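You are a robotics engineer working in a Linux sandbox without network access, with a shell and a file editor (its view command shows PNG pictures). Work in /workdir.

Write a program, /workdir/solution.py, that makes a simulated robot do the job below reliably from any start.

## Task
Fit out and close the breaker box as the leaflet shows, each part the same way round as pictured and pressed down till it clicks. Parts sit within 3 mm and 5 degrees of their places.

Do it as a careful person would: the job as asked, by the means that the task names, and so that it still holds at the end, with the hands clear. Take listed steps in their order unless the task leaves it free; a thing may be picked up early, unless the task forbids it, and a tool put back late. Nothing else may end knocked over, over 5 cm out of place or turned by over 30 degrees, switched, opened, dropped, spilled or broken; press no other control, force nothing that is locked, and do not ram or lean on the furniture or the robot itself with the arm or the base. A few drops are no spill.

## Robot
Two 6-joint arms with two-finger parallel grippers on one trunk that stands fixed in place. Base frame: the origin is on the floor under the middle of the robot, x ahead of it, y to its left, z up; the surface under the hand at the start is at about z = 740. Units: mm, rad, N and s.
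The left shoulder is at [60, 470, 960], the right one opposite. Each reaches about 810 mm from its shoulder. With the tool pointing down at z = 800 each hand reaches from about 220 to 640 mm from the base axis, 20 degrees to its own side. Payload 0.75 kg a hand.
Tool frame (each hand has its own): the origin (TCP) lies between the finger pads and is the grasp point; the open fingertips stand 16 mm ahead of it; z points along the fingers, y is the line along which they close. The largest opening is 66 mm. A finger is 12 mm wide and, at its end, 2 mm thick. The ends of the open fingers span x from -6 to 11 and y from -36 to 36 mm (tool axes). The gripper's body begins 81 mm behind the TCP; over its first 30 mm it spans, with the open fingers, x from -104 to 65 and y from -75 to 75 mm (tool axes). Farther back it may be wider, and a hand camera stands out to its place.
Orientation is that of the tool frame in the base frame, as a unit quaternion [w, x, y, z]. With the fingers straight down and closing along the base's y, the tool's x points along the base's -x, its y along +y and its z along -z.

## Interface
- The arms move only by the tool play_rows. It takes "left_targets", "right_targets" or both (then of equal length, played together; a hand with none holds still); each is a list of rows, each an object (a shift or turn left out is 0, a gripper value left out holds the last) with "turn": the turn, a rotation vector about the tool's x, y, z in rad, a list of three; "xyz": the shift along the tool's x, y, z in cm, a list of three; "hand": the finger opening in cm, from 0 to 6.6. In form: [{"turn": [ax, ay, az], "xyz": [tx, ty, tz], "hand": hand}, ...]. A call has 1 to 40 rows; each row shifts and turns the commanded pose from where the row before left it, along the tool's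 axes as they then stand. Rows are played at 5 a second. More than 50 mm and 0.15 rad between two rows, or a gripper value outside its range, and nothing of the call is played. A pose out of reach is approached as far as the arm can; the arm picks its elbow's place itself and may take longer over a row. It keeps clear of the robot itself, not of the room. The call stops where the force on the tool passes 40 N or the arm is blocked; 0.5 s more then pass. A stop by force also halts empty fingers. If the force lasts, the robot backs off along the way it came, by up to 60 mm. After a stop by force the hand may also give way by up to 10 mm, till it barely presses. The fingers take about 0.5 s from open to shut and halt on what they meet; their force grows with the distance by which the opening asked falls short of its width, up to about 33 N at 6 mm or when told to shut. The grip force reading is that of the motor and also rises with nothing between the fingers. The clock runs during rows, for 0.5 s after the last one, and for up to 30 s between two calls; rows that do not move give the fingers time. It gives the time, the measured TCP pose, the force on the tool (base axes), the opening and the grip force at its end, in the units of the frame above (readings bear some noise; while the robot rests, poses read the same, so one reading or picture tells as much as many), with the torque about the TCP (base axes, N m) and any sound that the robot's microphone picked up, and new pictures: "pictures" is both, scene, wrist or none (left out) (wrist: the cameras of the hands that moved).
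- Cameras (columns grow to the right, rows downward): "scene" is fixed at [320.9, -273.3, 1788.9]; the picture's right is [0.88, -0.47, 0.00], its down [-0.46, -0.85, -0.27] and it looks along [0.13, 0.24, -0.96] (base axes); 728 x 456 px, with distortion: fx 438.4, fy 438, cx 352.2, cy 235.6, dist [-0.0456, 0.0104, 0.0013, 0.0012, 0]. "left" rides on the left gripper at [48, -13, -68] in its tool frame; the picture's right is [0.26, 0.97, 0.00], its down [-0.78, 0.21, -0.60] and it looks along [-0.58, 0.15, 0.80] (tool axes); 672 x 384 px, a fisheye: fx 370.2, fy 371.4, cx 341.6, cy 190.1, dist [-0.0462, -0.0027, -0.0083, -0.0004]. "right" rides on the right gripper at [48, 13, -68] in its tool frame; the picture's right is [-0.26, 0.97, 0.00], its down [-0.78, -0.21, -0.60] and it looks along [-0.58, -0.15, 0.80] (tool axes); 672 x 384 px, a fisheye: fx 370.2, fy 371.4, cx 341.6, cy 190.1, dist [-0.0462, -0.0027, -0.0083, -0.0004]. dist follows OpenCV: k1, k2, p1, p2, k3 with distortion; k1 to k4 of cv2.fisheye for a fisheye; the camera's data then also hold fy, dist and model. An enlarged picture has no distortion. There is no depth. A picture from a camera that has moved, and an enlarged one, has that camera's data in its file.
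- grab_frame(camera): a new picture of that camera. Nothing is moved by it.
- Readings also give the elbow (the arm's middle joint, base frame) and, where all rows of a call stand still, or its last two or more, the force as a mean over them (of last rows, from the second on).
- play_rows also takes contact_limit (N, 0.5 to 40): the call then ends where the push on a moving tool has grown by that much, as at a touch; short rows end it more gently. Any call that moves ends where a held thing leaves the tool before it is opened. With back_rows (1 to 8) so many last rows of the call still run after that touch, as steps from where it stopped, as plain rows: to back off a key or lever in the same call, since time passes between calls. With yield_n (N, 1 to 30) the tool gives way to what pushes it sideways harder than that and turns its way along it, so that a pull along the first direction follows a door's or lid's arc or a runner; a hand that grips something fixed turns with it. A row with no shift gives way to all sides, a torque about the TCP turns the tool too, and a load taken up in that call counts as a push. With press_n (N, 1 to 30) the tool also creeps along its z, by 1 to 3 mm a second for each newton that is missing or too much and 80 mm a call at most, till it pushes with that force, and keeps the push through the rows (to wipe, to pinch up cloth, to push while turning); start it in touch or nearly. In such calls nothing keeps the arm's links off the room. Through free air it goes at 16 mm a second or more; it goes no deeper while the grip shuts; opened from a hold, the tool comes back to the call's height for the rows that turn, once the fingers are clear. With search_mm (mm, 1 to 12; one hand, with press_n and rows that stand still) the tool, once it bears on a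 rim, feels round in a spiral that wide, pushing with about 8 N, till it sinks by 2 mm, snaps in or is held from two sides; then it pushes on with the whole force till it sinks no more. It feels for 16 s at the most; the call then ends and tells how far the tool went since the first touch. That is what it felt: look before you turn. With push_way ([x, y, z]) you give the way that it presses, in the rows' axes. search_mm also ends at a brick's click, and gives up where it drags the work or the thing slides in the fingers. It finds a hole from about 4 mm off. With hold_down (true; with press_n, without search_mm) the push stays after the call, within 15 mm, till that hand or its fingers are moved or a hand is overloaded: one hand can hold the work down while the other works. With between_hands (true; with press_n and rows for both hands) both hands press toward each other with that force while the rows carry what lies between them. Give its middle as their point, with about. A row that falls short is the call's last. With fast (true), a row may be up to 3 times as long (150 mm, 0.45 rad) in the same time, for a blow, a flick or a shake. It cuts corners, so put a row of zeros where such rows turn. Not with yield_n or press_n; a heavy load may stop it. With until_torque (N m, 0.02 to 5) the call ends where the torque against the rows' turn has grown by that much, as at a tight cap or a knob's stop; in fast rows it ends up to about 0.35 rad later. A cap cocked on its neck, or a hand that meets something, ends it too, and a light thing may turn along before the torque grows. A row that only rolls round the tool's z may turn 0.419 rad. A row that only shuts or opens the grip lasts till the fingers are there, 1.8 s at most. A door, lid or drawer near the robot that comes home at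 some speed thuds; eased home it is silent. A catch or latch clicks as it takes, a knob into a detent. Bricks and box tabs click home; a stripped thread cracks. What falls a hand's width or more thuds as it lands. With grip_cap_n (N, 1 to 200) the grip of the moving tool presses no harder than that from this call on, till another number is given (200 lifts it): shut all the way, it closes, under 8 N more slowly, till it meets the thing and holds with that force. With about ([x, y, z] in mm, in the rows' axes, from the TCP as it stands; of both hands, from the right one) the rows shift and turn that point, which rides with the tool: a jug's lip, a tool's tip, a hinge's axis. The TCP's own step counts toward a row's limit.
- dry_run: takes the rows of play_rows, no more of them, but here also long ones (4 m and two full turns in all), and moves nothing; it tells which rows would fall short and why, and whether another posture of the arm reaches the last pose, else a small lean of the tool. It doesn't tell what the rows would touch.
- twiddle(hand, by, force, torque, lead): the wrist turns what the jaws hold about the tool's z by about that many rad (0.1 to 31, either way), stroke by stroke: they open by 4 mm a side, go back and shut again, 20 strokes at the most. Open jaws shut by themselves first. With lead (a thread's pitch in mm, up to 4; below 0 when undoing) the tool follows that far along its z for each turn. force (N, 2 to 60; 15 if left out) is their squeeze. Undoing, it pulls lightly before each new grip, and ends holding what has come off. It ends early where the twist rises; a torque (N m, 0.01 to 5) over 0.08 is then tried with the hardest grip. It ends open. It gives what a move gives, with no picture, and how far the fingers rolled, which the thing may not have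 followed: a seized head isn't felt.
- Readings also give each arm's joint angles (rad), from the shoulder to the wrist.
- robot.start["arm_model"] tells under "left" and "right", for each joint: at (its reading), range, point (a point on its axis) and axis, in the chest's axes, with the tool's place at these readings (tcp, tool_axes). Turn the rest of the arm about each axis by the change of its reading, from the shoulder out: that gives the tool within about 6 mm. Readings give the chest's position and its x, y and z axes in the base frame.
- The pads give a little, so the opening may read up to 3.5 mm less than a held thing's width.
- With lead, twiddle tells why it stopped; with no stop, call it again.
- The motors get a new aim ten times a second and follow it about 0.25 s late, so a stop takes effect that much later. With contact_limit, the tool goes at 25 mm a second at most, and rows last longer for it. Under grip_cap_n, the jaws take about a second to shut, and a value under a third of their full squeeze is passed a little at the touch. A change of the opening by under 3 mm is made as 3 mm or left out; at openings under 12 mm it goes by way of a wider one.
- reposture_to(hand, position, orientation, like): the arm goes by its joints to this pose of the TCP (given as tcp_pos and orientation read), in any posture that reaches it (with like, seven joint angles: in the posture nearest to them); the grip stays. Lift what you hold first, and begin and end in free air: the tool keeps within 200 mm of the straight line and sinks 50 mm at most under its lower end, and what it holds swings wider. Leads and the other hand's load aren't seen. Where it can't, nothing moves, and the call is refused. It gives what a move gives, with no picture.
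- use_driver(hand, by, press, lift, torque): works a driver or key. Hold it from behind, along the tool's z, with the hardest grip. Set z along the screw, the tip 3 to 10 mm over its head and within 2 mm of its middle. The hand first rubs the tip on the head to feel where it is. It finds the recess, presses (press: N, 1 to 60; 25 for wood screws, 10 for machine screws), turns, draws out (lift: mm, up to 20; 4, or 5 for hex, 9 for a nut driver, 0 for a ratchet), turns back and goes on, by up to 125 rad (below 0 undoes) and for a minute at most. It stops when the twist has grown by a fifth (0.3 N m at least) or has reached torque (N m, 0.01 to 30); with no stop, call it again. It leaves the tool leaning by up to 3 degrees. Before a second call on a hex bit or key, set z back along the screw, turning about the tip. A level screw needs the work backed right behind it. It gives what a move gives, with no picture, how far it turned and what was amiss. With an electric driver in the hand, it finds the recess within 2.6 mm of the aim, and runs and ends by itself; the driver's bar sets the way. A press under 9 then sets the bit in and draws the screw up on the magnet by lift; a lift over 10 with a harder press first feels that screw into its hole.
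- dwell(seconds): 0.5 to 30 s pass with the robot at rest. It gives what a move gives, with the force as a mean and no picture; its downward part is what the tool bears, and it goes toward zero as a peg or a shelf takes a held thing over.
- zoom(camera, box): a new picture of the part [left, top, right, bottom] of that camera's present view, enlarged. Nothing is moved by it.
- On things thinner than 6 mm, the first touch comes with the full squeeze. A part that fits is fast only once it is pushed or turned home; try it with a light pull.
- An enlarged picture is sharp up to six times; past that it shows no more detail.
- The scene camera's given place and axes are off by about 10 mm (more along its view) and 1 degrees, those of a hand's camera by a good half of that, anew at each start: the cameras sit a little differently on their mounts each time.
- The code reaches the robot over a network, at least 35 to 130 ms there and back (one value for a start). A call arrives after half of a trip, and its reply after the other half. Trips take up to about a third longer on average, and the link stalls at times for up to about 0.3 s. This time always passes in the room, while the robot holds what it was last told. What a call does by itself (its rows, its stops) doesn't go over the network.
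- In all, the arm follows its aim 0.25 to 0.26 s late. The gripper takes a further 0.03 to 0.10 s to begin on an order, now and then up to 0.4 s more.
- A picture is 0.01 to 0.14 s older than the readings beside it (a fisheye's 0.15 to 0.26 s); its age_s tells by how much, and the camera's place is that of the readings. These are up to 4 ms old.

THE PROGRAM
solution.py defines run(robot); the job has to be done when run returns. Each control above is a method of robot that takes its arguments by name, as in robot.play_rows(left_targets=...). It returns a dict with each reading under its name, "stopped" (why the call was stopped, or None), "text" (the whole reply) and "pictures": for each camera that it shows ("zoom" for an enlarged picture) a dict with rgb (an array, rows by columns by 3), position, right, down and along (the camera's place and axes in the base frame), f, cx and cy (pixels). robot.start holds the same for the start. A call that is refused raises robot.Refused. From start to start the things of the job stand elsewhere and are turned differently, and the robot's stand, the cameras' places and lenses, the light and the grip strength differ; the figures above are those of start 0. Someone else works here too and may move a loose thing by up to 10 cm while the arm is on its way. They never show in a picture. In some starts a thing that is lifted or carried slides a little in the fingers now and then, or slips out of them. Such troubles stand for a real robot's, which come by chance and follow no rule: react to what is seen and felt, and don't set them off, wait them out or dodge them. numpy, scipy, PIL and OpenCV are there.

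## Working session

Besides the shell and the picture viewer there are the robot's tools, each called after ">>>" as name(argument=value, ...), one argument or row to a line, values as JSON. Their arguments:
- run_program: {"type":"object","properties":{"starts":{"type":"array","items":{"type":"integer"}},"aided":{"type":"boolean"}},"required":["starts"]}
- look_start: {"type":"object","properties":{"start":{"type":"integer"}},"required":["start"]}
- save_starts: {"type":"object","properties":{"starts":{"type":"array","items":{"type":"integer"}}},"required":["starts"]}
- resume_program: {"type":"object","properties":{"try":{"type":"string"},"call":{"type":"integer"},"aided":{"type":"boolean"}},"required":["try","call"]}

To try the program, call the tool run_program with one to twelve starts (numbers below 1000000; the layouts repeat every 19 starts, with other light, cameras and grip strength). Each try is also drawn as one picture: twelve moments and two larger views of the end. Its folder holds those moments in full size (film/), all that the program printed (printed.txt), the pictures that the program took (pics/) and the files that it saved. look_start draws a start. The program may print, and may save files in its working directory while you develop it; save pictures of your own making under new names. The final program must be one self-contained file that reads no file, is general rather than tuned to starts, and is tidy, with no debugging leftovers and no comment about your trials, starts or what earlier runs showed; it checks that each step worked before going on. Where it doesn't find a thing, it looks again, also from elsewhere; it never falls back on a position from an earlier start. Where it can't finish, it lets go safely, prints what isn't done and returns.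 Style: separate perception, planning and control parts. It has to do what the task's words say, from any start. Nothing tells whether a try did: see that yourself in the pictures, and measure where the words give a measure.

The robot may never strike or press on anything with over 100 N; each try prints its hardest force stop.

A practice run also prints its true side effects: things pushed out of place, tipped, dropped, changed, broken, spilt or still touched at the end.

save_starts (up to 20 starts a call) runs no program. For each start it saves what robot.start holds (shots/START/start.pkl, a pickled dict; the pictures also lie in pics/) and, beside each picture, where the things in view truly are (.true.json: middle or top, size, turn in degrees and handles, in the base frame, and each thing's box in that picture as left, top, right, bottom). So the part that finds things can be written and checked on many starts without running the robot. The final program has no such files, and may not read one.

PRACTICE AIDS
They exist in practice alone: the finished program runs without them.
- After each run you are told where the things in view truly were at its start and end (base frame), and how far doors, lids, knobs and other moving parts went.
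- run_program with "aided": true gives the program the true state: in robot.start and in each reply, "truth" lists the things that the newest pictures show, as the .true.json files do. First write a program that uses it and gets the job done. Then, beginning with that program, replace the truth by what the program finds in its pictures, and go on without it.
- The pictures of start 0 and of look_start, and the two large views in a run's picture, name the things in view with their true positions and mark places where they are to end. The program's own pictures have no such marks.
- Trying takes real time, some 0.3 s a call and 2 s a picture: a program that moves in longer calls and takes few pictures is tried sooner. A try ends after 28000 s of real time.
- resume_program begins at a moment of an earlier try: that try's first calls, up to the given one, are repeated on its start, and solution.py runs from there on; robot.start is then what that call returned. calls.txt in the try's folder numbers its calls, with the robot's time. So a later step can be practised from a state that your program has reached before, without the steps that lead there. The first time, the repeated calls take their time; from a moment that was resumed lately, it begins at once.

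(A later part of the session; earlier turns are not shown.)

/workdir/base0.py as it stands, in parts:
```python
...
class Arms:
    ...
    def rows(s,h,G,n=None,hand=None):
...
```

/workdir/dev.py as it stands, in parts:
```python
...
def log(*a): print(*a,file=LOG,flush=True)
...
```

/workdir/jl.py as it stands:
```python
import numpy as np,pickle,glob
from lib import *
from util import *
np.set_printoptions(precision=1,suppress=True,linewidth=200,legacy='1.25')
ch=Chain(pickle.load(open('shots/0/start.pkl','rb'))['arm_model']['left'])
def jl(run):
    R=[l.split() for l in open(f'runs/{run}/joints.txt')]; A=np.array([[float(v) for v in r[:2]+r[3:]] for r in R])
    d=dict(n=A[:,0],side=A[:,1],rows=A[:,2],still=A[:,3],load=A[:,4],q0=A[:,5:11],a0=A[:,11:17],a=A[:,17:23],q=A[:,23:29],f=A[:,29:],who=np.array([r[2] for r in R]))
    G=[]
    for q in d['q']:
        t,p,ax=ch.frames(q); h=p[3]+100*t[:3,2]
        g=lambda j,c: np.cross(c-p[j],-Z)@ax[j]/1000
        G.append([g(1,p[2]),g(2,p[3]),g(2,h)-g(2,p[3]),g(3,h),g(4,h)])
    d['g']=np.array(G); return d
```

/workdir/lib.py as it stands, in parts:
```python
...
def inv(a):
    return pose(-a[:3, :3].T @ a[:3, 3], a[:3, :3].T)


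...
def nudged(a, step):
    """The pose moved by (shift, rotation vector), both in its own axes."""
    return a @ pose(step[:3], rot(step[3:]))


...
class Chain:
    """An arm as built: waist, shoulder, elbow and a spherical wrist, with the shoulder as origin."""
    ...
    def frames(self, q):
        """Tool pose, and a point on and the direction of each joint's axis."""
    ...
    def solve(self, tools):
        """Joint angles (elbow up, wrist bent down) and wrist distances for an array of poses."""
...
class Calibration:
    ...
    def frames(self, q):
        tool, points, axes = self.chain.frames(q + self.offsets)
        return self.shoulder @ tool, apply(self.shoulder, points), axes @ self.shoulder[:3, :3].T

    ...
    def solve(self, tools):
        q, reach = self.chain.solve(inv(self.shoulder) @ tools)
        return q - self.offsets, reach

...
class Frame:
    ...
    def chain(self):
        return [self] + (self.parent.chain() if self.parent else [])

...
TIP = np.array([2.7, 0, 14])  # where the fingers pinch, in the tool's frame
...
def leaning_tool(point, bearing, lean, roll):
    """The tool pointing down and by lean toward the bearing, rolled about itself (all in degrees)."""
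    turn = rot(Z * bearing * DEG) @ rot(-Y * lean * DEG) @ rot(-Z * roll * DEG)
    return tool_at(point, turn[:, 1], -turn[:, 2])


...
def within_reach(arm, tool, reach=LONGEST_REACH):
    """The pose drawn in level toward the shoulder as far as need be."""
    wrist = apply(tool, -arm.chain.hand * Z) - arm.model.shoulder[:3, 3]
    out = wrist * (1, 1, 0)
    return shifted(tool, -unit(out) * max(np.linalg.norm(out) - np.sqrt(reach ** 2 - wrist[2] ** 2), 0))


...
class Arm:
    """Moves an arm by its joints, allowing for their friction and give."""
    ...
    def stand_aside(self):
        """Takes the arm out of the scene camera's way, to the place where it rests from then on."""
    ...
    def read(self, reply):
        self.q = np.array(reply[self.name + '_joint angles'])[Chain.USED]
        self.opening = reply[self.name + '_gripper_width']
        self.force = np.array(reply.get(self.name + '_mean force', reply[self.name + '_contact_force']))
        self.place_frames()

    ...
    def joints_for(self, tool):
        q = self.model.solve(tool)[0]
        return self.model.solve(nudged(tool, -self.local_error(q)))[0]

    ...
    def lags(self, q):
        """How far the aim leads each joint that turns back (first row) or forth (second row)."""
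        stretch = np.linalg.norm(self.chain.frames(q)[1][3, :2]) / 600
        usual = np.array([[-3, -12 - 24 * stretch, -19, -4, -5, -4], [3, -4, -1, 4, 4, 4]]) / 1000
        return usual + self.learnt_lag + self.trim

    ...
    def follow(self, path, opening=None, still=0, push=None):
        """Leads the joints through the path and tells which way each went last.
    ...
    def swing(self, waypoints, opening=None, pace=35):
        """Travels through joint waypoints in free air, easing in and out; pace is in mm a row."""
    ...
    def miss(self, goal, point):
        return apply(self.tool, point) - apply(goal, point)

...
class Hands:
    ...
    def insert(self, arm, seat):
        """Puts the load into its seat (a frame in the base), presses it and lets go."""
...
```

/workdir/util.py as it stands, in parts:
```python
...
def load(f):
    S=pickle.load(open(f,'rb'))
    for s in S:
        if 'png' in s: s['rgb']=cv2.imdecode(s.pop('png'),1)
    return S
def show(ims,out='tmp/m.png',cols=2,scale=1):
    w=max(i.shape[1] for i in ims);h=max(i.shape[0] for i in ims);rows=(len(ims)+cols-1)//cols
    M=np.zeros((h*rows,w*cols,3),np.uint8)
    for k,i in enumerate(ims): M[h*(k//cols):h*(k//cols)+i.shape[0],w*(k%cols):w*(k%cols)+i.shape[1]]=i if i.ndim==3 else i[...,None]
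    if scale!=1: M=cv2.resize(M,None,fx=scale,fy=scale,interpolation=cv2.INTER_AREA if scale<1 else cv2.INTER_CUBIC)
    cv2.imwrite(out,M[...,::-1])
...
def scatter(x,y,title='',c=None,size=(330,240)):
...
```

```bash
cd /workdir && cat >> jl.py <<'E'
def jinv(q):
    t,p,ax=ch.frames(q); c=np.array([450,0,-200]); J=np.c_[np.cross(ax,c-p),ax*300].T; return np.linalg.inv(J)*1000
E
cat > tmp/e1.py <<'E'
from jl import *
from scipy.optimize import least_squares
def data(s,side,lo,hi):
    d=D[s]; m=(d['side']==side)&np.isin(d['who'],['settle','lower','glide','swing'])&(d['n']>lo)&(d['n']<hi)
    return {k:v[m] for k,v in d.items()}
def fit(d,useE):
    dq=(d['q']-d['q0'])*1000; da=(d['a']-d['a0'])*1000; lag=(d['a']-d['q'])*1000; rows=[];y=[];js=[]
    for i in range(len(dq)):
        if d['who'][i]=='swing': continue
        Ji=jinv(d['q'][i]); g=d['g'][i]; G=[0,g[0]*1.6+g[1]+g[2],g[1]+g[2],g[3],g[4],0]
        for j in range(6):
            if abs(dq[i,j])>2.5:
                r=np.zeros(30); k=4*j+2*(dq[i,j]>0); r[k]=1; r[k+1]=G[j]-[0,.6,.25,0,0,0][j]; r[24:]=Ji[j]*useE; rows.append(r); y.append(lag[i,j]); js.append(j)
    A,y,js=map(np.array,(rows,y,js)); w=np.ones(len(y))
    for _ in range(5):
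        x=np.linalg.solve(A.T@(w[:,None]*A)+np.diag([1e-1,1e-3]*12+[.05]*6),A.T@(w*y)); r=y-A@x; w=1/(1+(r/6)**2)
    return x,np.array([1.48*np.median(abs(r[js==j])) for j in range(6)])
D={s:jl(f'019_start{s}') for s in (38,39,41,48)}
for s in D:
  for side in (1,-1):
    for lo,hi in ((0,9999),(0,500),(500,9999)):
        d=data(s,side,lo,min(hi,1580))
        if len(d['n'])<40: continue
        x0,r0=fit(d,0); x,r=fit(d,1); print(s,side,lo,len(d['n']),r0,r,'E',x[24:],*(['lag',x[:24:2].round(),'g',x[5:12:2].round()] if hi-lo>9990 else []))
E
PYTHONPATH=. python3 tmp/e1.py | sed -E 's/ +/ /g'
```

```text
Traceback (most recent call last):
  File "/workdir/tmp/e1.py", line 1, in <module>
    from jl import *
  File "/workdir/jl.py", line 2, in <module>
    from lib import *
  File "/workdir/lib.py", line 11, in <module>
    import cv2
ModuleNotFoundError: No module named 'cv2'
```

```bash
cd /workdir && python3 - < tmp/e1.py | sed -E 's/ +/ /g'
```

```text
38 1 0 168 [1.7 3. 5. 3.9 4.9 6.8] [1.9 2.8 5.2 3.7 4.9 4.4] E [ 0.3 2.5 2. 1.1 -1.2 -0.3] lag [ -3. 2. -34. -4. -18. -7. 6. 6. -0. 3. -1. -4.] g [-51. -15. -39. -45.]
38 1 500 149 [1.6 3.1 5.2 4.3 5. 5.5] [2. 2.7 4.8 4.3 5.2 3.7] E [ 0.5 2.8 2.6 1.4 -1.4 -0.3]
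38 -1 0 605 [3.7 3.9 6.6 6.2 6.1 7. ] [3.5 4.1 6.5 6.2 5.7 6.8] E [ 1.4 -1.5 2.2 0. -1.6 -0.6] lag [ -2. 2. -33. -3. -12. -0. 1. 4. -3. 2. 0. 1.] g [-44. -2. -28. -30.]
38 -1 0 237 [1.6 3.1 5.4 4.8 5.7 6. ] [2. 3.1 5.1 4.6 5.8 5.4] E [ 0.3 -0.4 1.1 0.1 -0.2 -0. ]
38 -1 500 368 [3.3 4.5 7.8 6.9 6.6 7.7] [3. 4.1 7.6 6.3 5.9 6.9] E [ 2.2 -2.5 2.6 0.3 -2.5 -1. ]
39 1 0 300 [1.3 2.7 5.8 5.9 5.5 6.4] [1.3 2.7 5.9 5.4 5.6 5.8] E [ 0.7 -0.9 0.7 -1.1 -0.4 -0.3] lag [ -2. 2. -35. -3. -13. -2. -1. -0. 0. 2. 1. -1.] g [-38. -18. 7. -25.]
39 1 0 72 [0.5 3.8 4.4 4.1 6.3 5.6] [1.1 3.4 3.8 4.3 6.1 4.7] E [ 0.3 -0.5 6.3 -3. -0.9 -0.4]
39 1 500 228 [1.4 2.5 5.4 5.7 4.6 6.3] [1.7 2.5 5.5 5.2 4.5 6.4] E [ 0.8 -1. 0.8 -1. -0.6 -0.2]
39 -1 0 538 [1.9 3.6 4.9 4.9 5. 5.4] [1.9 3.7 4.7 4.9 4.9 5.8] E [ 0.6 0. 0.2 0.6 -0.4 -0.7] lag [ -3. 3. -37. -6. -13. -4. -2. 2. -3. 4. 0. 1.] g [-36. -9. -48. -33.]
39 -1 0 187 [2.2 2.8 3.5 5.2 4.5 4.9] [2. 2.7 3.1 4.7 4.4 5.3] E [-0.2 0.4 0. -0.1 -0.2 0.2]
39 -1 500 350 [2.3 4.2 5.6 4.7 5. 6.1] [2. 4.1 5.2 4.5 4.8 5.9] E [ 2.1 0.2 2. 1.3 -1.7 -1.3]
41 1 0 144 [1.6 2.4 4.6 4.6 5.1 4.8] [1.7 2.3 5. 3.9 4.7 4.9] E [ 0.3 0.2 -0.5 0.1 -0.6 0. ] lag [ -3. 3. -39. -7. -14. -0. 2. 4. -2. 2. -1. -2.] g [ -47. -3. -70. -118.]
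41 1 0 49 [1.7 3.2 5.7 3.5 6.2 4.1] [1.1 3. 6.2 3.6 6.1 4. ] E [-1.2 0.5 3.3 -0.9 -0. 0.5]
41 1 500 94 [1.8 2.4 4.1 3.9 4.4 6.4] [2.1 2.1 3.9 4. 4. 5.4] E [ 1. -0.2 0.7 -0.1 -1.1 -0.4]
41 -1 0 592 [ 2.6 6.3 10.1 6.4 6. 9.8] [ 2.8 6. 10.1 6.2 5.7 7.7] E [ 1.6 -1.1 0.1 -0.1 0.2 -0.4] lag [ -2. 2. -31. -2. -14. 0. 3. 3. -1. 0. 1. 2.] g [-38. -0. -65. -88.]
41 -1 0 204 [2.3 3.5 5.3 4.3 5.6 5.9] [2.1 3.6 4.8 4.5 6.1 4.8] E [ 1.8 -0.3 -0.5 0.1 -0.8 0.2]
41 -1 500 388 [ 2.6 4.4 10.1 7.2 5.4 11.8] [2. 4. 8.1 6.1 4.5 6.6] E [ 1.1 -1.4 0.6 -0.2 0.9 -0.7]
48 1 0 221 [2.8 4. 4.4 4.6 4.9 5.1] [2.9 3.9 4.4 4.7 5.1 5.6] E [ 0.5 0.7 1.4 -0.4 -0.7 0.5] lag [ -3. 2. -35. -3. -13. -1. 2. 1. -3. 1. 1. -1.] g [-43. -9. -32. -30.]
48 1 0 166 [2.2 3.7 4.6 4.5 6. 5.3] [2.1 3.6 4.7 4.7 5.8 4.4] E [-0.9 0.8 0.9 -0.8 0.3 1.1]
48 1 500 55 [1. 2.7 3.8 2.9 2.7 4.8] [1.9 2.2 2.2 3.4 3.2 3.7] E [-1.6 1. 6.5 -1.6 -1.7 1.4]
48 -1 0 213 [1. 3.2 4.8 5.6 6.3 8.9] [1.3 2.9 4.1 6.3 5.9 7.8] E [ 0.5 -0.4 0.3 -0.4 -1. 0.3] lag [ -2. 2. -31. -2. -16. -0. 3. 5. -4. -0. -1. -3.] g [-53. -19. -31. -6.]
48 -1 0 100 [1.5 2.2 3.3 5.8 6.2 5.7] [1.9 1.8 3.3 5.2 6.5 6.1] E [ 0.9 -0.9 2.5 -2.6 -2. 1. ]
48 -1 500 112 [1.4 3.7 5.6 5. 4. 9.1] [1.2 3.4 5.5 4.2 4.4 6.4] E [ 0.5 0.4 -0.5 1.1 -1.2 -0. ]
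```

```bash
cd /workdir && python3 - <<'E'
from jl import *
ims=[]
for s,side in ((41,-1),(39,1),(48,1)):
    d=jl(f'019_start{s}'); m=(d['side']==side)&np.isin(d['who'],['settle','lower','glide']); d={k:v[m] for k,v in d.items()}
    tau=np.array([(lambda t,p,ax:np.cross(ax,t[:3,3]-p)@f/1000)(*ch.frames(q)) for q,f in zip(d['q'],d['f'])]); lag=(d['a']-d['q'])*1000; dq=(d['q']-d['q0'])*1000
    for j in (1,2):
        A=np.c_[tau[:,j],d['g'][:,:3],np.ones(len(tau))]; x=np.linalg.lstsq(A,lag[:,j],rcond=None)[0]; r=lag[:,j]-A@x; print(s,j,x,r.std())
        ims.append(scatter(d['n'],r,f'{s} j{j} resid vs call',None,(370,240)))
        ims.append(scatter(np.arcsinh(dq[:,j]/3)+np.random.randn(len(dq))*0.04,tau[:,j],f'{s} j{j} tau vs dq',[['settle','lower','glide','swing'].index(w) for w in d['who']],(370,240)))
show(ims,cols=4)
E
```

```text
41 1 [ -4.9 -99.4  92.6   9.5  -5.1] 8.834137622688528
41 2 [  -0.2   42.  -174.9 -143.8   13.4] 12.106819425063723
39 1 [ -5.9 -62.3 -54.5 -32.   10.9] 10.527562309320913
39 2 [  -2.3   78.7 -104.7   21.9   -2.1] 6.348601485234526
48 1 [  -4.9   95.2 -243.9  -20.2   20.5] 10.57073779820886
48 2 [ -2.7 -70.4  67.1  -9.4  -5. ] 6.473466007676001
```

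View /workdir/tmp/m.png

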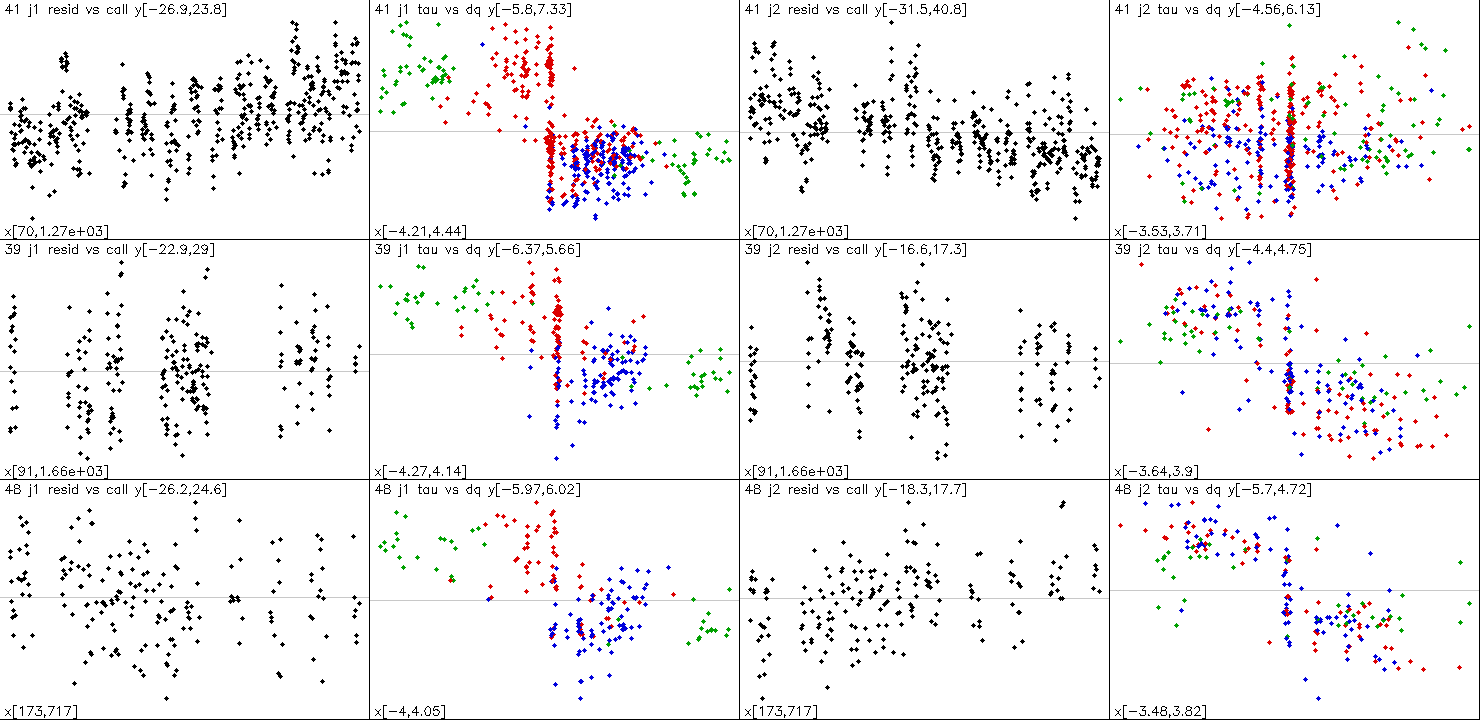

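```bash
cd /workdir && ls runs | tr '\n' ' ' | cut -c1-600; echo; ls runs/009*; sed -n '/^def run/,$p' $(ls -d runs/009* | head -1)/solution.py | head -40
```

```text
002_start6 003_start6 004_start3 004_start7 005_start15 005_start3 005_start7 006_start6 007_start3 008_start0 008_start14 008_start9 009_start6 010_start6 011_start6 012_start6 013_start6 014_start6 015_start6 016_start19 016_start20 016_start21 016_start23 016_start24 016_start27 016_start28 016_start30 016_start31 016_start32 016_start35 016_start36 017_start0 018_start1 018_start6 018_start7 019_start38 019_start39 019_start40 019_start41 019_start42 019_start43 019_start45 019_start46 019_start47 019_start48 

calls.txt
film
film.png
log.pkl
pics
printed.txt
solution.py
def run(robot):
    L=[]; st=robot.start; rng=np.random.default_rng(1); H=('left','right')
    ch={h:Chain(st['arm_model'][h],pose(st['chest position'])) for h in H}
    qc={h:np.array(st['arm_model'][h]['at'])[Chain.USED] for h in ch}
    def go(Q,tag='',still=0):
        for n in range(1,41):
            D={}
            for h in H:
                P=[ch[h].forward(qc[h]+(Q[h]-qc[h])*i/n) for i in range(n+1)]
                D[h]=[difference(a,b) for a,b in zip(P,P[1:])]
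            if all(np.linalg.norm(d[:3])<35 and np.linalg.norm(d[3:])<0.13 for h in H for d in D[h]): break
        r=robot.play_rows(**{h+'_targets':[{'xyz':list(d[:3]/10),'turn':list(d[3:])} for d in D[h]]+[{'xyz':[0,0,0]}]*still for h in H}); qc.update(Q)
        r={k:v for k,v in r.items() if k not in('pictures','truth')}; r['tag']=tag; r['qc']=dict(Q); L.append(r); return r
    q0={'left':ch['left'].solve(tool([480,100,850],pitch=30))[0],'right':ch['right'].solve(tool([400,-250,850]))[0]}
    go(q0)
    tri=np.r_[0:30:2,30:-30:-2,-30:31:2,28:-1:-4]/1000
    for a in tri: go({h:q0[h]+a for h in H},'all')
    for j in range(6):
        for a in tri: go({h:q0[h]+a*np.eye(6)[j]*(1 if j in(1,2) else 0.5) for h in H},f'j{j}')
    for k in range(12):
        d=rng.normal(size=6)*0.1
        go({h:q0[h]+d for h in H},'away'); go(q0,'back'); go(q0,'rest'); go(q0,'rest',5)
    pickle.dump((L,st['arm_model'],st['chest position']),open('log.pkl','wb'))
```

```bash
cd /workdir && python3 - <<'E'
from jl import *
L,_,_=pickle.load(open('runs/009_start6/log.pkl','rb')); print(L[-1]['text'][:1500]); ims=[]
for h in ('left',):
  for j in range(6):
    R=[r for r in L if r['tag']==f'j{j}']; q=np.array([r[h+'_joint angles'] for r in R])[:,Chain.USED]; a=np.array([r['qc'][h] for r in R])
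    tau=np.array([(lambda t,p,ax:np.cross(ax,t[:3,3]-p)@r[h+'_contact_force']/1000+ax@r[h+'_moment'])(*ch.frames(qq)) for qq,r in zip(q,R)])
    n=np.arange(len(q)); ims.append(scatter(np.r_[n,n],1000*np.r_[a[:,j]-a[0,j],q[:,j]-a[0,j]],f'j{j} aim,q',np.r_[0*n,0*n+1],(370,200)))
    ims.append(scatter(1000*(a-q)[:,j],tau[:,j],f'j{j} tau vs lag',n//15,(370,200)))
show(ims,cols=4)
E
```

```text
t: 544.1
left_tcp_pos: [479.2, 100.5, 837.8]
left_orientation: [0.252, -0.002, 0.968, 0.01]
left_contact_force: [10.5, -12.8, -4.8]
left_mean force: [10.52, -12.53, -4.21]
left_moment: [0.2, 0.2, 0.18]
left_gripper_width: 66.0
left_grasp_force: 0.1
left_joint angles: [0.859, 0.663, 0.0, 1.421, -0.559, 0.805, 1.204]
left_elbow: [211.0, 294.1, 1160.0]
right_tcp_pos: [398.7, -249.7, 845.4]
right_orientation: [-0.009, 0.0, 1.0, 0.002]
right_contact_force: [11.0, 6.6, -3.7]
right_mean force: [10.5, 6.86, -3.44]
right_moment: [-0.09, 0.29, -0.02]
right_gripper_width: 66.0
right_grasp_force: 0.0
right_joint angles: [0.571, 0.363, 0.0, 1.827, 0.016, 0.965, 0.56]
right_elbow: [197.1, -382.0, 1219.1]
left joints allow a turn about the tool's z of: [4.189, -1.745]
right joints allow a turn about the tool's z of: [2.443, -3.491]
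chest position: [-0.0, -0.0, 959.9]
chest axes: [[1.0, 0.0, 0.0], [0.0, 1.0, 0.0], [0.0, 0.0, 1.0]]
```

View /workdir/tmp/m.png

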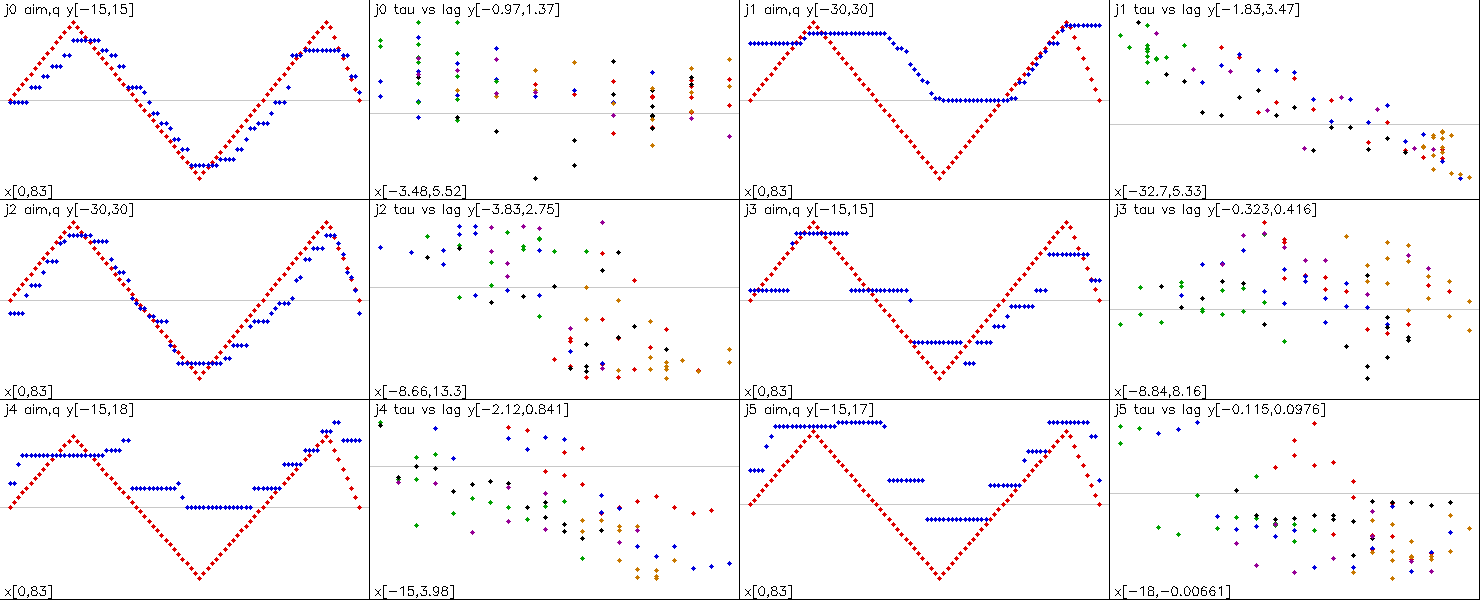

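```bash
cd /workdir && (cat lib.py; cat <<'E'
import pickle,time
def trace(*a): pass
def run(robot):
    L=[]; rng=np.random.default_rng(0); arms=[Arm(robot,n) for n in ('left','right')]
    for a in arms: a.stand_aside()
    a=arms[0]; real=a.send; M={}
    def send(aims,opening=None,still=0):
        q0=a.q; last=aims[-1]; mid=a.lags(a.q)[:,1].mean(); d=np.eye(6)[1]*0.007*(-1 if last[1]-M.get('goal',a.q)[1]>mid else 1)
        k=M['mode']; t=time.time()
        real(list(aims[:-1])+([last+d,last]*k if k else [last]),opening,still); L.append(dict(mode=k,p=M['p'],tag=M['tag'],q0=q0,q=a.q,a=a.aim,f=a.force,t=time.time()-t))
    a.send=send
    def sync():
        tool=a.shoulder@a.chain.frames(a.aim)[0]; q0=a.q; f0=a.force; t=time.time()
        r=robot.reposture_to(hand=a.name,position=tool[:3,3].tolist(),orientation=np.roll(Rotation.from_matrix(tool[:3,:3]).as_quat(),1).tolist(),like=np.insert(a.aim,2,0).tolist()); a.read(r)
        L.append(dict(tag='sync',q0=q0,q=a.q,a=a.aim,f0=f0,f=a.force,text=r['text'],t=time.time()-t))
    P=[within_reach(a,leaning_tool([650,60,850],-40,25,0),582),leaning_tool([450,150,850],-40,10,60)]
    for p,T in enumerate(P):
        for mode in (0,1,2):
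            M.update(mode=mode,p=p,tag='swing',goal=a.joints_for(T)); a.swing([a.joints_for(T)]); sync()
            for k in range(25):
                goal=nudged(T,rng.normal(size=6)*[2,2,2,.01,.01,.01]); M['goal']=a.joints_for(goal)
                for i in range(2):
                    M['tag']=f'step{i}'; a.follow([a.joints_for(goal)]); L[-1]['miss']=a.miss(goal,TIP); L[-1]['goal']=M['goal']
    pickle.dump(L,open('log.pkl','wb'))
E
) > solution.py
```

```text
(no output)
```

>>> run_program(
  starts=[41],
  aided=true,
)

```text
start 41: the program ran to its end; ended at 363 s after 315 calls; force stops 0; side effects: none; picture: runs/020_start41/film.png
truly, at the start (base frame, mm): neutral bar middle [321.0, -77.0, 750.0], turned -88.0 degrees; earth bar middle [430.0, -330.0, 763.0], turned -90.0 degrees; cable entry middle [368.0, -215.0, 757.0], turned -90.0 degrees; cable entry middle [424.0, -183.0, 755.0], turned 176.0 degrees; red-lever main switch middle [660.0, 320.0, 764.0], turned 0.0 degrees; blue-lever safety switch middle [667.0, 135.0, 763.0], turned 0.0 degrees; orange-lever breaker middle [425.0, 250.0, 783.0], turned -90.0 degrees; black-lever breaker middle [425.0, 350.0, 783.0], turned -90.0 degrees; black-lever breaker middle [425.0, 200.0, 783.0], turned -90.0 degrees; green-lever breaker middle [425.0, 300.0, 783.0], turned -90.0 degrees; green-lever breaker middle [425.0, 150.0, 783.0], turned -90.0 degrees; comb busbar middle [378.0, -30.0, 763.0], turned -90.0 degrees; front cover middle [560.0, -310.0, 778.0], turned -90.0 degrees; blanking plate middle [368.0, -355.0, 754.0], turned -90.0 degrees; blanking plate middle [428.0, -417.0, 754.0], turned -123.0 degrees; breaker box board middle [490.0, -30.0, 748.0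], turned -90.0 degrees
truly, at the end (base frame, mm): neutral bar middle [321.0, -77.0, 750.0], turned -88.0 degrees; earth bar middle [430.0, -330.0, 763.0], turned -90.0 degrees; cable entry middle [368.0, -215.0, 757.0], turned -90.0 degrees; cable entry middle [424.0, -183.0, 755.0], turned 176.0 degrees; red-lever main switch middle [660.0, 320.0, 764.0], turned 0.0 degrees; blue-lever safety switch middle [667.0, 135.0, 763.0], turned 0.0 degrees; orange-lever breaker middle [425.0, 250.0, 783.0], turned -90.0 degrees; black-lever breaker middle [425.0, 350.0, 783.0], turned -90.0 degrees; black-lever breaker middle [425.0, 200.0, 783.0], turned -90.0 degrees; green-lever breaker middle [425.0, 300.0, 783.0], turned -90.0 degrees; green-lever breaker middle [425.0, 150.0, 783.0], turned -90.0 degrees; comb busbar middle [378.0, -30.0, 763.0], turned -90.0 degrees; front cover middle [560.0, -310.0, 778.0], turned -90.0 degrees; blanking plate middle [368.0, -355.0, 754.0], turned -90.0 degrees; blanking plate middle [428.0, -417.0, 754.0], turned -123.0 degrees; breaker box board middle [490.0, -30.0, 748.0], turned -90.0 degrees
truly, parts that move: brown carton left bottom flap turns from 90 (shut) to 0 (open) degrees: 0 at the start, 0 to 0 on the way, 0 at the end
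```

```bash
cd /workdir && cat > tmp/e2.py <<'E'
from jl import *
import sys
L=pickle.load(open(sorted(glob.glob('runs/02*/log.pkl'))[-1],'rb'))
for r in L:
    if r['tag']=='sync': print('sync',(r['q']-r['q0'])*1000,r['f0'],r['f'],'%.1fs'%r['t'],r['text'].split('\n')[0])
for p in sorted({r.get('p',0) for r in L}):
  for mode in sorted({r.get('mode',0) for r in L}):
    R=[r for r in L if r.get('mode')==mode and r['p']==p and 'step' in r['tag']]; dq=np.array([r['q']-r['q0'] for r in R])*1000; lag=np.array([r['a']-r['q'] for r in R])*1000
    print(p,mode,' | '.join(' '.join('%.0f±%.1f'%(lag[m,j].mean(),lag[m,j].std()) for m in (dq[:,j]<-2.5,dq[:,j]>2.5)) for j in range(6)),'miss',*[np.sqrt(np.mean([r['miss']**2 for r in R if r['tag']==t],0)) for t in('step0','step1')],'%.2fs'%np.mean([r['t'] for r in R]))
E
python3 - < tmp/e2.py
```

```text
sync [0. 2. 0. 0. 0. 0.] [-12.9   8.6   0.9] [-15.9  10.6   0.7] 0.4s t: 16.7
sync [ 0.  1. -2.  0.  0.  0.] [-17.7  13.6   0.4] [-18.6  12.9   0. ] 0.5s t: 61.1
sync [0. 0. 0. 0. 4. 0.] [ 5.8 -2.7 -5.4] [ 2.6 -1.6 -4.1] 0.4s t: 115.9
sync [ 0. -2.  0.  0.  0.  0.] [11.5 -9.6 -3.8] [11.9 -9.9 -2.7] 0.5s t: 192.6
sync [0. 0. 0. 0. 0. 2.] [-8.9  8.5  0. ] [-6.5  5.  -0.2] 0.6s t: 236.9
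sync [ 0.  0.  0.  0.  0. -2.] [-6.1  5.3  1.4] [-5.9  4.   2.2] 0.4s t: 291.1
0 0 -2±1.6 2±1.5 | -45±4.6 -10±10.9 | -14±13.0 -0±8.7 | -3±4.5 2±2.4 | -5±5.8 -3±8.0 | -1±3.8 3±4.7 miss [1.  1.5 4.3] [1.3 1.1 4.3] 0.53s
0 1 -2±1.4 3±1.2 | -46±3.6 -17±15.0 | -7±9.8 2±8.4 | -1±2.1 2±3.3 | -6±5.9 -4±5.7 | -1±3.9 3±2.6 miss [1.  1.1 4.8] [1.3 1.2 5.2] 0.63s
0 2 -2±1.2 2±1.7 | -41±3.1 -8±4.0 | -9±8.4 -4±6.7 | 0±2.4 1±2.7 | -4±6.4 -5±6.0 | -1±3.1 1±2.8 miss [1.8 1.2 5.2] [1.4 1.2 3.7] 0.83s
1 0 -2±1.6 3±1.6 | -34±2.5 -5±2.0 | -16±2.9 -3±3.7 | -1±3.7 4±3.0 | -1±4.5 0±3.0 | -1±3.1 2±3.7 miss [1.  0.8 1.2] [0.9 0.7 1.3] 0.56s
1 1 -3±1.3 0±2.0 | -35±3.1 -6±1.7 | -14±3.0 -1±4.4 | -0±2.5 5±2.8 | -3±3.7 -0±3.4 | -2±3.6 -1±3.7 miss [1.1 0.9 1.7] [0.8 0.9 1.5] 0.66s
1 2 -1±1.2 3±1.6 | -34±2.3 -3±2.4 | -14±3.4 -4±2.9 | 0±2.7 3±2.1 | -2±2.4 -1±3.3 | -1±3.3 1±4.2 miss [0.9 1.  1.7] [0.9 1.  1.5] 0.87s
```

```bash
cd /workdir && cat > tmp/e3.py <<'E'
from jl import *
import itertools
L,_,_=pickle.load(open('runs/009_start6/log.pkl','rb')); h='left'
R=[r for r in L if r['tag']=='j4']; q=np.array([r[h+'_joint angles'] for r in R])[:,Chain.USED]; a=np.array([r['qc'][h] for r in R])
for tag in ('j4','j5'):
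  R=[r for r in L if r['tag']==tag]; q=np.array([r[h+'_joint angles'] for r in R])[:,Chain.USED]; a=np.array([r['qc'][h] for r in R]); F=np.array([r[h+'_contact_force'] for r in R]); M=np.array([r[h+'_moment'] for r in R])
  for i in range(1,46): print(i,int(round((a[i]-a[0]).sum()*1000)),*((q[i]-q[i-1])*1000).round().astype(int),'|',*F[i].round().astype(int),end='  ;  ' if i%4 else '\n')
  print()
E
python3 - < tmp/e3.py
```

```text
1 1 0 0 0 0 0 0 | 0 1 -3  ;  2 2 0 0 0 0 4 0 | -2 4 -5  ;  3 3 0 0 -2 0 2 -1 | -4 4 -4  ;  4 4 0 0 0 0 0 0 | -4 4 -4
5 5 0 0 0 0 0 0 | 1 -1 -4  ;  6 6 0 0 0 0 0 0 | 1 -1 -4  ;  7 7 0 0 0 0 0 0 | 1 -2 -4  ;  8 8 0 0 0 -2 0 0 | 3 -4 -3
9 9 0 0 0 0 0 0 | 2 -2 -3  ;  10 10 0 0 0 0 0 0 | 2 -2 -3  ;  11 11 0 0 0 0 0 0 | 2 -1 -4  ;  12 12 0 0 0 0 0 0 | 4 -2 -4
13 13 0 0 0 0 0 0 | 2 -3 -4  ;  14 14 0 0 0 0 0 0 | 3 -3 -4  ;  15 15 0 0 0 -2 0 1 | 7 -9 -3  ;  16 14 0 0 0 0 0 0 | 7 -9 -2
17 13 0 0 0 0 0 0 | 8 -9 -3  ;  18 12 0 0 0 0 0 0 | 7 -6 -3  ;  19 11 0 0 0 0 0 0 | 6 -7 -3  ;  20 10 0 0 0 0 0 0 | 6 -6 -3
21 9 0 0 0 0 0 0 | 2 -3 -4  ;  22 8 0 0 0 0 0 0 | 2 -1 -4  ;  23 7 0 0 0 0 1 0 | -3 3 -4  ;  24 6 0 0 0 0 0 0 | -3 3 -3
25 5 0 0 0 0 0 0 | -2 2 -5  ;  26 4 0 0 0 0 0 0 | -2 3 -4  ;  27 3 0 0 -3 0 2 0 | -1 1 -3  ;  28 2 0 0 0 0 0 0 | -2 4 -3
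29 1 0 0 0 0 -10 0 | 4 -6 -2  ;  30 0 0 0 0 0 0 0 | 7 -9 -3  ;  31 -1 0 0 0 0 0 0 | 4 -4 -3  ;  32 -2 0 0 0 0 0 0 | 4 -4 -3
33 -3 0 0 0 0 0 0 | 4 -5 -3  ;  34 -4 0 0 0 0 0 0 | 4 -4 -3  ;  35 -5 0 0 0 0 0 0 | 2 -3 -4  ;  36 -6 0 0 0 0 0 0 | 2 -2 -3
37 -7 0 0 0 0 0 0 | 2 -4 -4  ;  38 -8 0 0 0 0 0 -3 | -2 2 -4  ;  39 -9 0 0 0 0 0 0 | -1 2 -4  ;  40 -10 0 0 -2 2 1 -2 | -4 4 -3
41 -11 0 0 0 0 -3 4 | 4 -7 -2  ;  42 -12 0 0 0 0 -2 1 | 1 -3 -2  ;  43 -13 0 0 0 0 0 0 | 1 -2 -2  ;  44 -14 0 0 0 0 0 0 | 2 -2 -2
45 -15 0 0 0 0 0 0 | -3 4 -2  ;  
1 1 0 0 0 0 0 0 | 1 -2 -3  ;  2 2 0 0 0 0 0 0 | 2 -3 -2  ;  3 3 0 0 0 0 0 0 | 1 -2 -3  ;  4 4 0 0 0 0 -9 5 | 9 -10 -2
5 5 0 0 2 -2 0 2 | 8 -10 -3  ;  6 6 0 0 0 -2 0 2 | 8 -10 -2  ;  7 7 0 0 0 0 0 0 | 7 -8 -2  ;  8 8 0 0 0 0 0 0 | 7 -8 -2
9 9 0 0 0 0 0 0 | 6 -9 -2  ;  10 10 0 0 0 0 0 0 | 7 -7 -2  ;  11 11 0 0 0 0 -1 0 | 7 -9 -2  ;  12 12 0 0 0 0 0 0 | 7 -9 -3
13 13 0 0 0 0 0 0 | 6 -8 -3  ;  14 14 0 0 0 0 0 0 | 6 -8 -2  ;  15 15 0 0 0 0 0 0 | 7 -9 -2  ;  16 14 0 0 0 0 0 0 | 7 -9 -3
17 13 0 0 0 0 0 0 | 6 -8 -2  ;  18 12 0 0 0 0 0 0 | 7 -9 -2  ;  19 11 0 0 0 0 0 0 | 8 -9 -3  ;  20 10 0 0 0 0 0 0 | 6 -9 -1
21 9 0 0 2 0 -2 1 | 9 -11 -3  ;  22 8 0 0 0 0 0 0 | 8 -9 -3  ;  23 7 0 0 0 0 0 0 | 8 -8 -3  ;  24 6 0 0 0 0 0 0 | 8 -8 -3
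25 5 0 0 0 0 0 0 | 8 -9 -3  ;  26 4 0 0 0 0 0 0 | 7 -9 -2  ;  27 3 0 0 0 -1 0 0 | 9 -11 -4  ;  28 2 0 0 0 -2 0 0 | 9 -10 -2
29 1 0 0 0 0 0 0 | 8 -10 -2  ;  30 0 0 0 0 0 0 0 | 8 -10 -3  ;  31 -1 0 0 0 0 -2 0 | 8 -10 -2  ;  32 -2 0 0 0 0 0 -1 | 6 -7 -2
33 -3 0 0 0 0 4 -11 | 2 -2 -4  ;  34 -4 0 0 0 2 1 0 | 0 1 -3  ;  35 -5 0 0 0 0 0 0 | 1 -1 -3  ;  36 -6 0 0 0 0 0 0 | 2 -2 -3
37 -7 0 0 0 0 0 0 | 1 -2 -2  ;  38 -8 0 0 0 0 0 0 | 1 -2 -4  ;  39 -9 0 0 0 0 0 0 | 1 -2 -4  ;  40 -10 0 0 0 0 0 0 | 2 -2 -4
41 -11 0 0 0 0 0 0 | 2 -2 -3  ;  42 -12 0 0 0 3 -3 -8 | 6 -7 -2  ;  43 -13 0 0 0 0 0 0 | 6 -8 -3  ;  44 -14 0 0 0 0 -2 0 | 7 -10 -2
45 -15 0 0 0 0 0 0 | 6 -7 -4  ;  
```

```bash
cd /workdir && (cat lib.py; cat <<'E'
import pickle,time
def trace(*a): pass
def run(robot):
    L=[]; rng=np.random.default_rng(0); arms=[Arm(robot,n) for n in ('left','right')]
    for a in arms: a.stand_aside()
    a=arms[0]; real=a.send; M={}
    def rep(aim):
        a.aim=aim; tool=a.shoulder@a.chain.frames(a.aim)[0]
        r=robot.reposture_to(hand=a.name,position=tool[:3,3].tolist(),orientation=np.roll(Rotation.from_matrix(tool[:3,:3]).as_quat(),1).tolist(),like=np.insert(a.aim,2,0).tolist()); a.read(r); M['t']=r['t']
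    def send(aims,opening=None,still=0):
        q0,a0=a.q,a.aim; k=M['mode']; t=time.time()
        if k==3 and M['tag']!='swing': rep(aims[-1])
        else: real(aims,opening,still)
        q1=a.q
        if k==3: a.read(robot.dwell(seconds=0.5))
        L.append(dict(mode=k,p=M['p'],tag=M['tag'],q0=q0,a0=a0,q1=q1,q=a.q,a=a.aim,f=a.force,t=time.time()-t,T=M.get('t')))
    a.send=send
    T=within_reach(a,leaning_tool([650,60,850],-40,25,0),582)
    for mode in (0,3):
        M.update(mode=mode,p=0,tag='swing'); a.swing([a.joints_for(T)]); rep(a.aim)
        for k in range(30):
            goal=nudged(T,rng.normal(size=6)*[2,2,2,.01,.01,.01]); M['goal']=a.joints_for(goal)
            for i in range(2):
                M['tag']=f'step{i}'; a.follow([a.joints_for(goal)]); L[-1]['miss']=a.miss(goal,TIP); L[-1]['goal']=M['goal']
        for j in (2,1):
          M['tag']=f'ramp{j}'; a0=a.q+a.lags(a.q).mean(0)
          for v in np.r_[0:40:3,40:-40:-3,-40:10:3]/1000: a.send([a0+v*np.eye(6)[j]])
    pickle.dump(L,open('log.pkl','wb'))
E
) > solution.py
```

```text
(no output)
```

>>> run_program(
  starts=[41],
  aided=true,
)

```text
start 41: the program ran to its end; ended at 515 s after 536 calls; force stops 0; side effects: none; picture: runs/021_start41/film.png
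truly, at the start (base frame, mm): neutral bar middle [321.0, -77.0, 750.0], turned -88.0 degrees; earth bar middle [430.0, -330.0, 763.0], turned -90.0 degrees; cable entry middle [368.0, -215.0, 757.0], turned -90.0 degrees; cable entry middle [424.0, -183.0, 755.0], turned 176.0 degrees; red-lever main switch middle [660.0, 320.0, 764.0], turned 0.0 degrees; blue-lever safety switch middle [667.0, 135.0, 763.0], turned 0.0 degrees; orange-lever breaker middle [425.0, 250.0, 783.0], turned -90.0 degrees; black-lever breaker middle [425.0, 350.0, 783.0], turned -90.0 degrees; black-lever breaker middle [425.0, 200.0, 783.0], turned -90.0 degrees; green-lever breaker middle [425.0, 300.0, 783.0], turned -90.0 degrees; green-lever breaker middle [425.0, 150.0, 783.0], turned -90.0 degrees; comb busbar middle [378.0, -30.0, 763.0], turned -90.0 degrees; front cover middle [560.0, -310.0, 778.0], turned -90.0 degrees; blanking plate middle [368.0, -355.0, 754.0], turned -90.0 degrees; blanking plate middle [428.0, -417.0, 754.0], turned -123.0 degrees; breaker box board middle [490.0, -30.0, 748.0], turned -90.0 degrees
truly, at the end (base frame, mm): neutral bar middle [321.0, -77.0, 750.0], turned -88.0 degrees; earth bar middle [430.0, -330.0, 763.0], turned -90.0 degrees; cable entry middle [368.0, -215.0, 757.0], turned -90.0 degrees; cable entry middle [424.0, -183.0, 755.0], turned 176.0 degrees; red-lever main switch middle [660.0, 320.0, 764.0], turned 0.0 degrees; blue-lever safety switch middle [712.0, 211.0, 758.0], turned 167.0 degrees; orange-lever breaker middle [425.0, 250.0, 783.0], turned -90.0 degrees; black-lever breaker middle [425.0, 350.0, 783.0], turned -90.0 degrees; black-lever breaker middle [425.0, 200.0, 783.0], turned -90.0 degrees; green-lever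 breaker middle [425.0, 300.0, 783.0], turned -90.0 degrees; green-lever breaker middle [425.0, 150.0, 783.0], turned -90.0 degrees; comb busbar middle [378.0, -30.0, 763.0], turned -90.0 degrees; front cover middle [560.0, -310.0, 778.0], turned -90.0 degrees; blanking plate middle [368.0, -355.0, 754.0], turned -90.0 degrees; blanking plate middle [428.0, -417.0, 754.0], turned -123.0 degrees; breaker box base middle [545.0, -30.0, 767.0], turned -90.0 degrees
truly, parts that move: brown carton left bottom flap turns from 90 (shut) to 0 (open) degrees: 0 at the start, 0 to 0 on the way, 0 at the end
```

```bash
cd /workdir && cat >> tmp/e2.py <<'E'
ims=[]
for mode in sorted({r.get('mode',0) for r in L}):
  for j in (2,1):
    R=[r for r in L if r['mode']==mode and r['tag']==f'ramp{j}']; q=np.array([r['q'] for r in R]); a=np.array([r['a'] for r in R]); n=np.arange(len(q))
    ims.append(scatter(np.r_[n,n,n,n],1000*np.r_[a[:,j]-a[0,j],q[:,j]-a[0,j],q[:,3-j]-q[0,3-j],q[:,4]-q[0,4]],f'mode{mode} j{j} aim,q,other,wrist',np.repeat([0,1,2,3],len(n)),(500,260)))
show(ims,cols=2)
E
python3 - < tmp/e2.py
```

```text
0 0 -3±2.3 3±1.4 | -46±4.9 -12±15.1 | -19±15.1 5±8.0 | -3±3.0 3±3.7 | -8±6.0 1±9.5 | -2±3.4 3±3.3 miss [1.  1.1 4.3] [1.  0.9 4. ] 0.53s
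0 3 -2±1.5 3±1.0 | -43±2.1 -8±2.4 | -16±6.2 -1±5.5 | -2±3.2 3±3.9 | -5±4.7 -0±4.7 | -1±3.2 2±3.5 miss [0.8 1.  4.3] [1.  0.9 4.3] 1.08s
```

View /workdir/tmp/m.png

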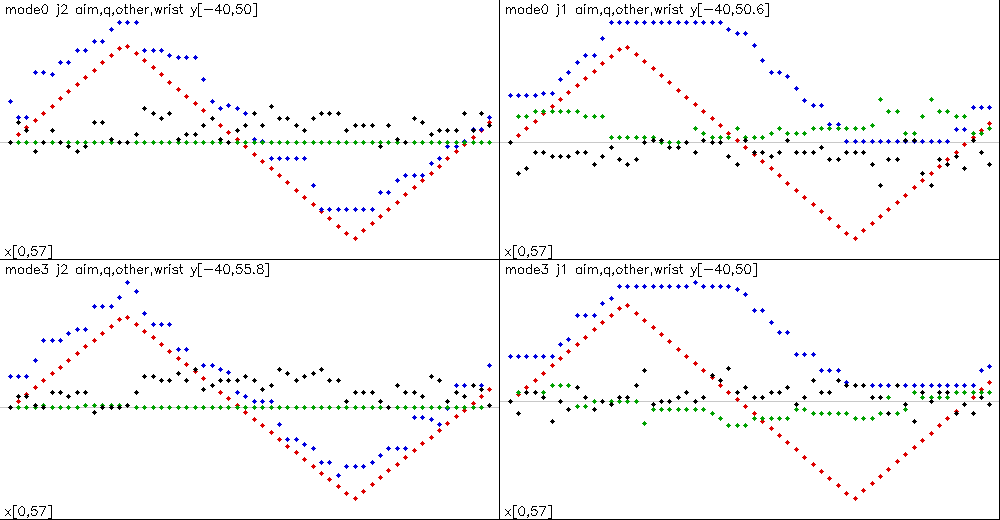

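```bash
cd /workdir && python3 - <<'E'
from jl import *
D=[jl(f'019_start{s}') for s in (38,39,40,41,42,43,46,47,48)]
for j in range(6):
  for sg in (-1,1):
    X_,Y_,I=[],[],[]
    for k,d in enumerate(D):
        m=np.isin(d['who'],['settle','lower','glide'])&(d['n']<250)&(sg*(d['q']-d['q0'])[:,j]>0.0025)&(sg*(d['a']-d['a0'])[:,j]>0)
        for q,a,sd in zip(d['q'][m],d['a'][m],d['side'][m]):
            t,p,ax=ch.frames(q); X_.append([1,np.cross(p[3]+60*t[:3,2]-p[j],-Z)@ax[j]/1000]); Y_.append(1000*(a-q)[j]); I.append(2*k+(sd>0))
    A,y,I=map(np.array,(X_,Y_,I)); w=np.ones(len(y))
    for _ in range(6): x=np.linalg.solve(A.T@(w[:,None]*A)+1e-4*np.eye(2),A.T@(w*y)); r=y-A@x; w=1/(1+(r/8)**2)
    print(j,sg,len(y),x,'lever %.2f±%.2f'%(A[:,1].mean(),A[:,1].std()),'mean %.1f res %.1f'%((A@x).mean(),1.48*np.median(abs(r))),'between arms %.1f'%np.std([np.median(r[I==i]) for i in set(I) if (I==i).sum()>7]))
for T in ([.88,1.09,.94,0,.8,0],):
    t,p,ax=ch.frames(np.array(T)); print([round(np.cross(p[3]+60*t[:3,2]-p[j],-Z)@ax[j]) for j in range(6)],np.linalg.norm(p[3]))
E
```

```text
0 -1 69 [-2.4  0. ] lever 0.00±0.00 mean -2.4 res 2.0 between arms 0.0
0 1 63 [2. 0.] lever 0.00±0.00 mean 2.0 res 2.0 between arms nan
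1 -1 133 [ -4.  -66.1] lever 0.50±0.08 mean -36.9 res 3.5 between arms 2.2
1 1 440 [  2.8 -15.9] lever 0.49±0.08 mean -5.1 res 3.0 between arms 1.4
2 -1 261 [ -7.3 -29.2] lever 0.26±0.05 mean -14.7 res 5.5 between arms 3.6
2 1 223 [  6.5 -29.9] lever 0.24±0.05 mean -0.8 res 5.1 between arms 2.9
3 -1 128 [  -1.1 -154.1] lever 0.00±0.02 mean -1.1 res 5.5 between arms 2.3
3 1 189 [   3.9 -165.2] lever -0.01±0.02 mean 5.7 res 4.3 between arms 1.2
4 -1 252 [ -4.3 -79.4] lever 0.00±0.01 mean -4.7 res 5.2 between arms 3.0
4 1 140 [  3.3 -60.4] lever -0.00±0.02 mean 3.4 res 4.2 between arms 2.2
5 -1 200 [-2.8  0. ] lever 0.00±0.00 mean -2.8 res 5.0 between arms 2.3
5 1 147 [ 3.2 -0. ] lever -0.00±0.00 mean 3.2 res 5.3 between arms 2.0
[0, 581, 287, 0, 18, 0] 564.4279899356526
numpy/_core/_methods.py:222: RuntimeWarning: Degrees of freedom <= 0 for slice
  ret = _var(a, axis=axis, dtype=dtype, out=out, ddof=ddof,
numpy/_core/_methods.py:180: RuntimeWarning: invalid value encountered in divide
  arrmean = um.true_divide(arrmean, div, out=arrmean,
numpy/_core/_methods.py:214: RuntimeWarning: invalid value encountered in scalar divide
  ret = ret.dtype.type(ret / rcount)
```

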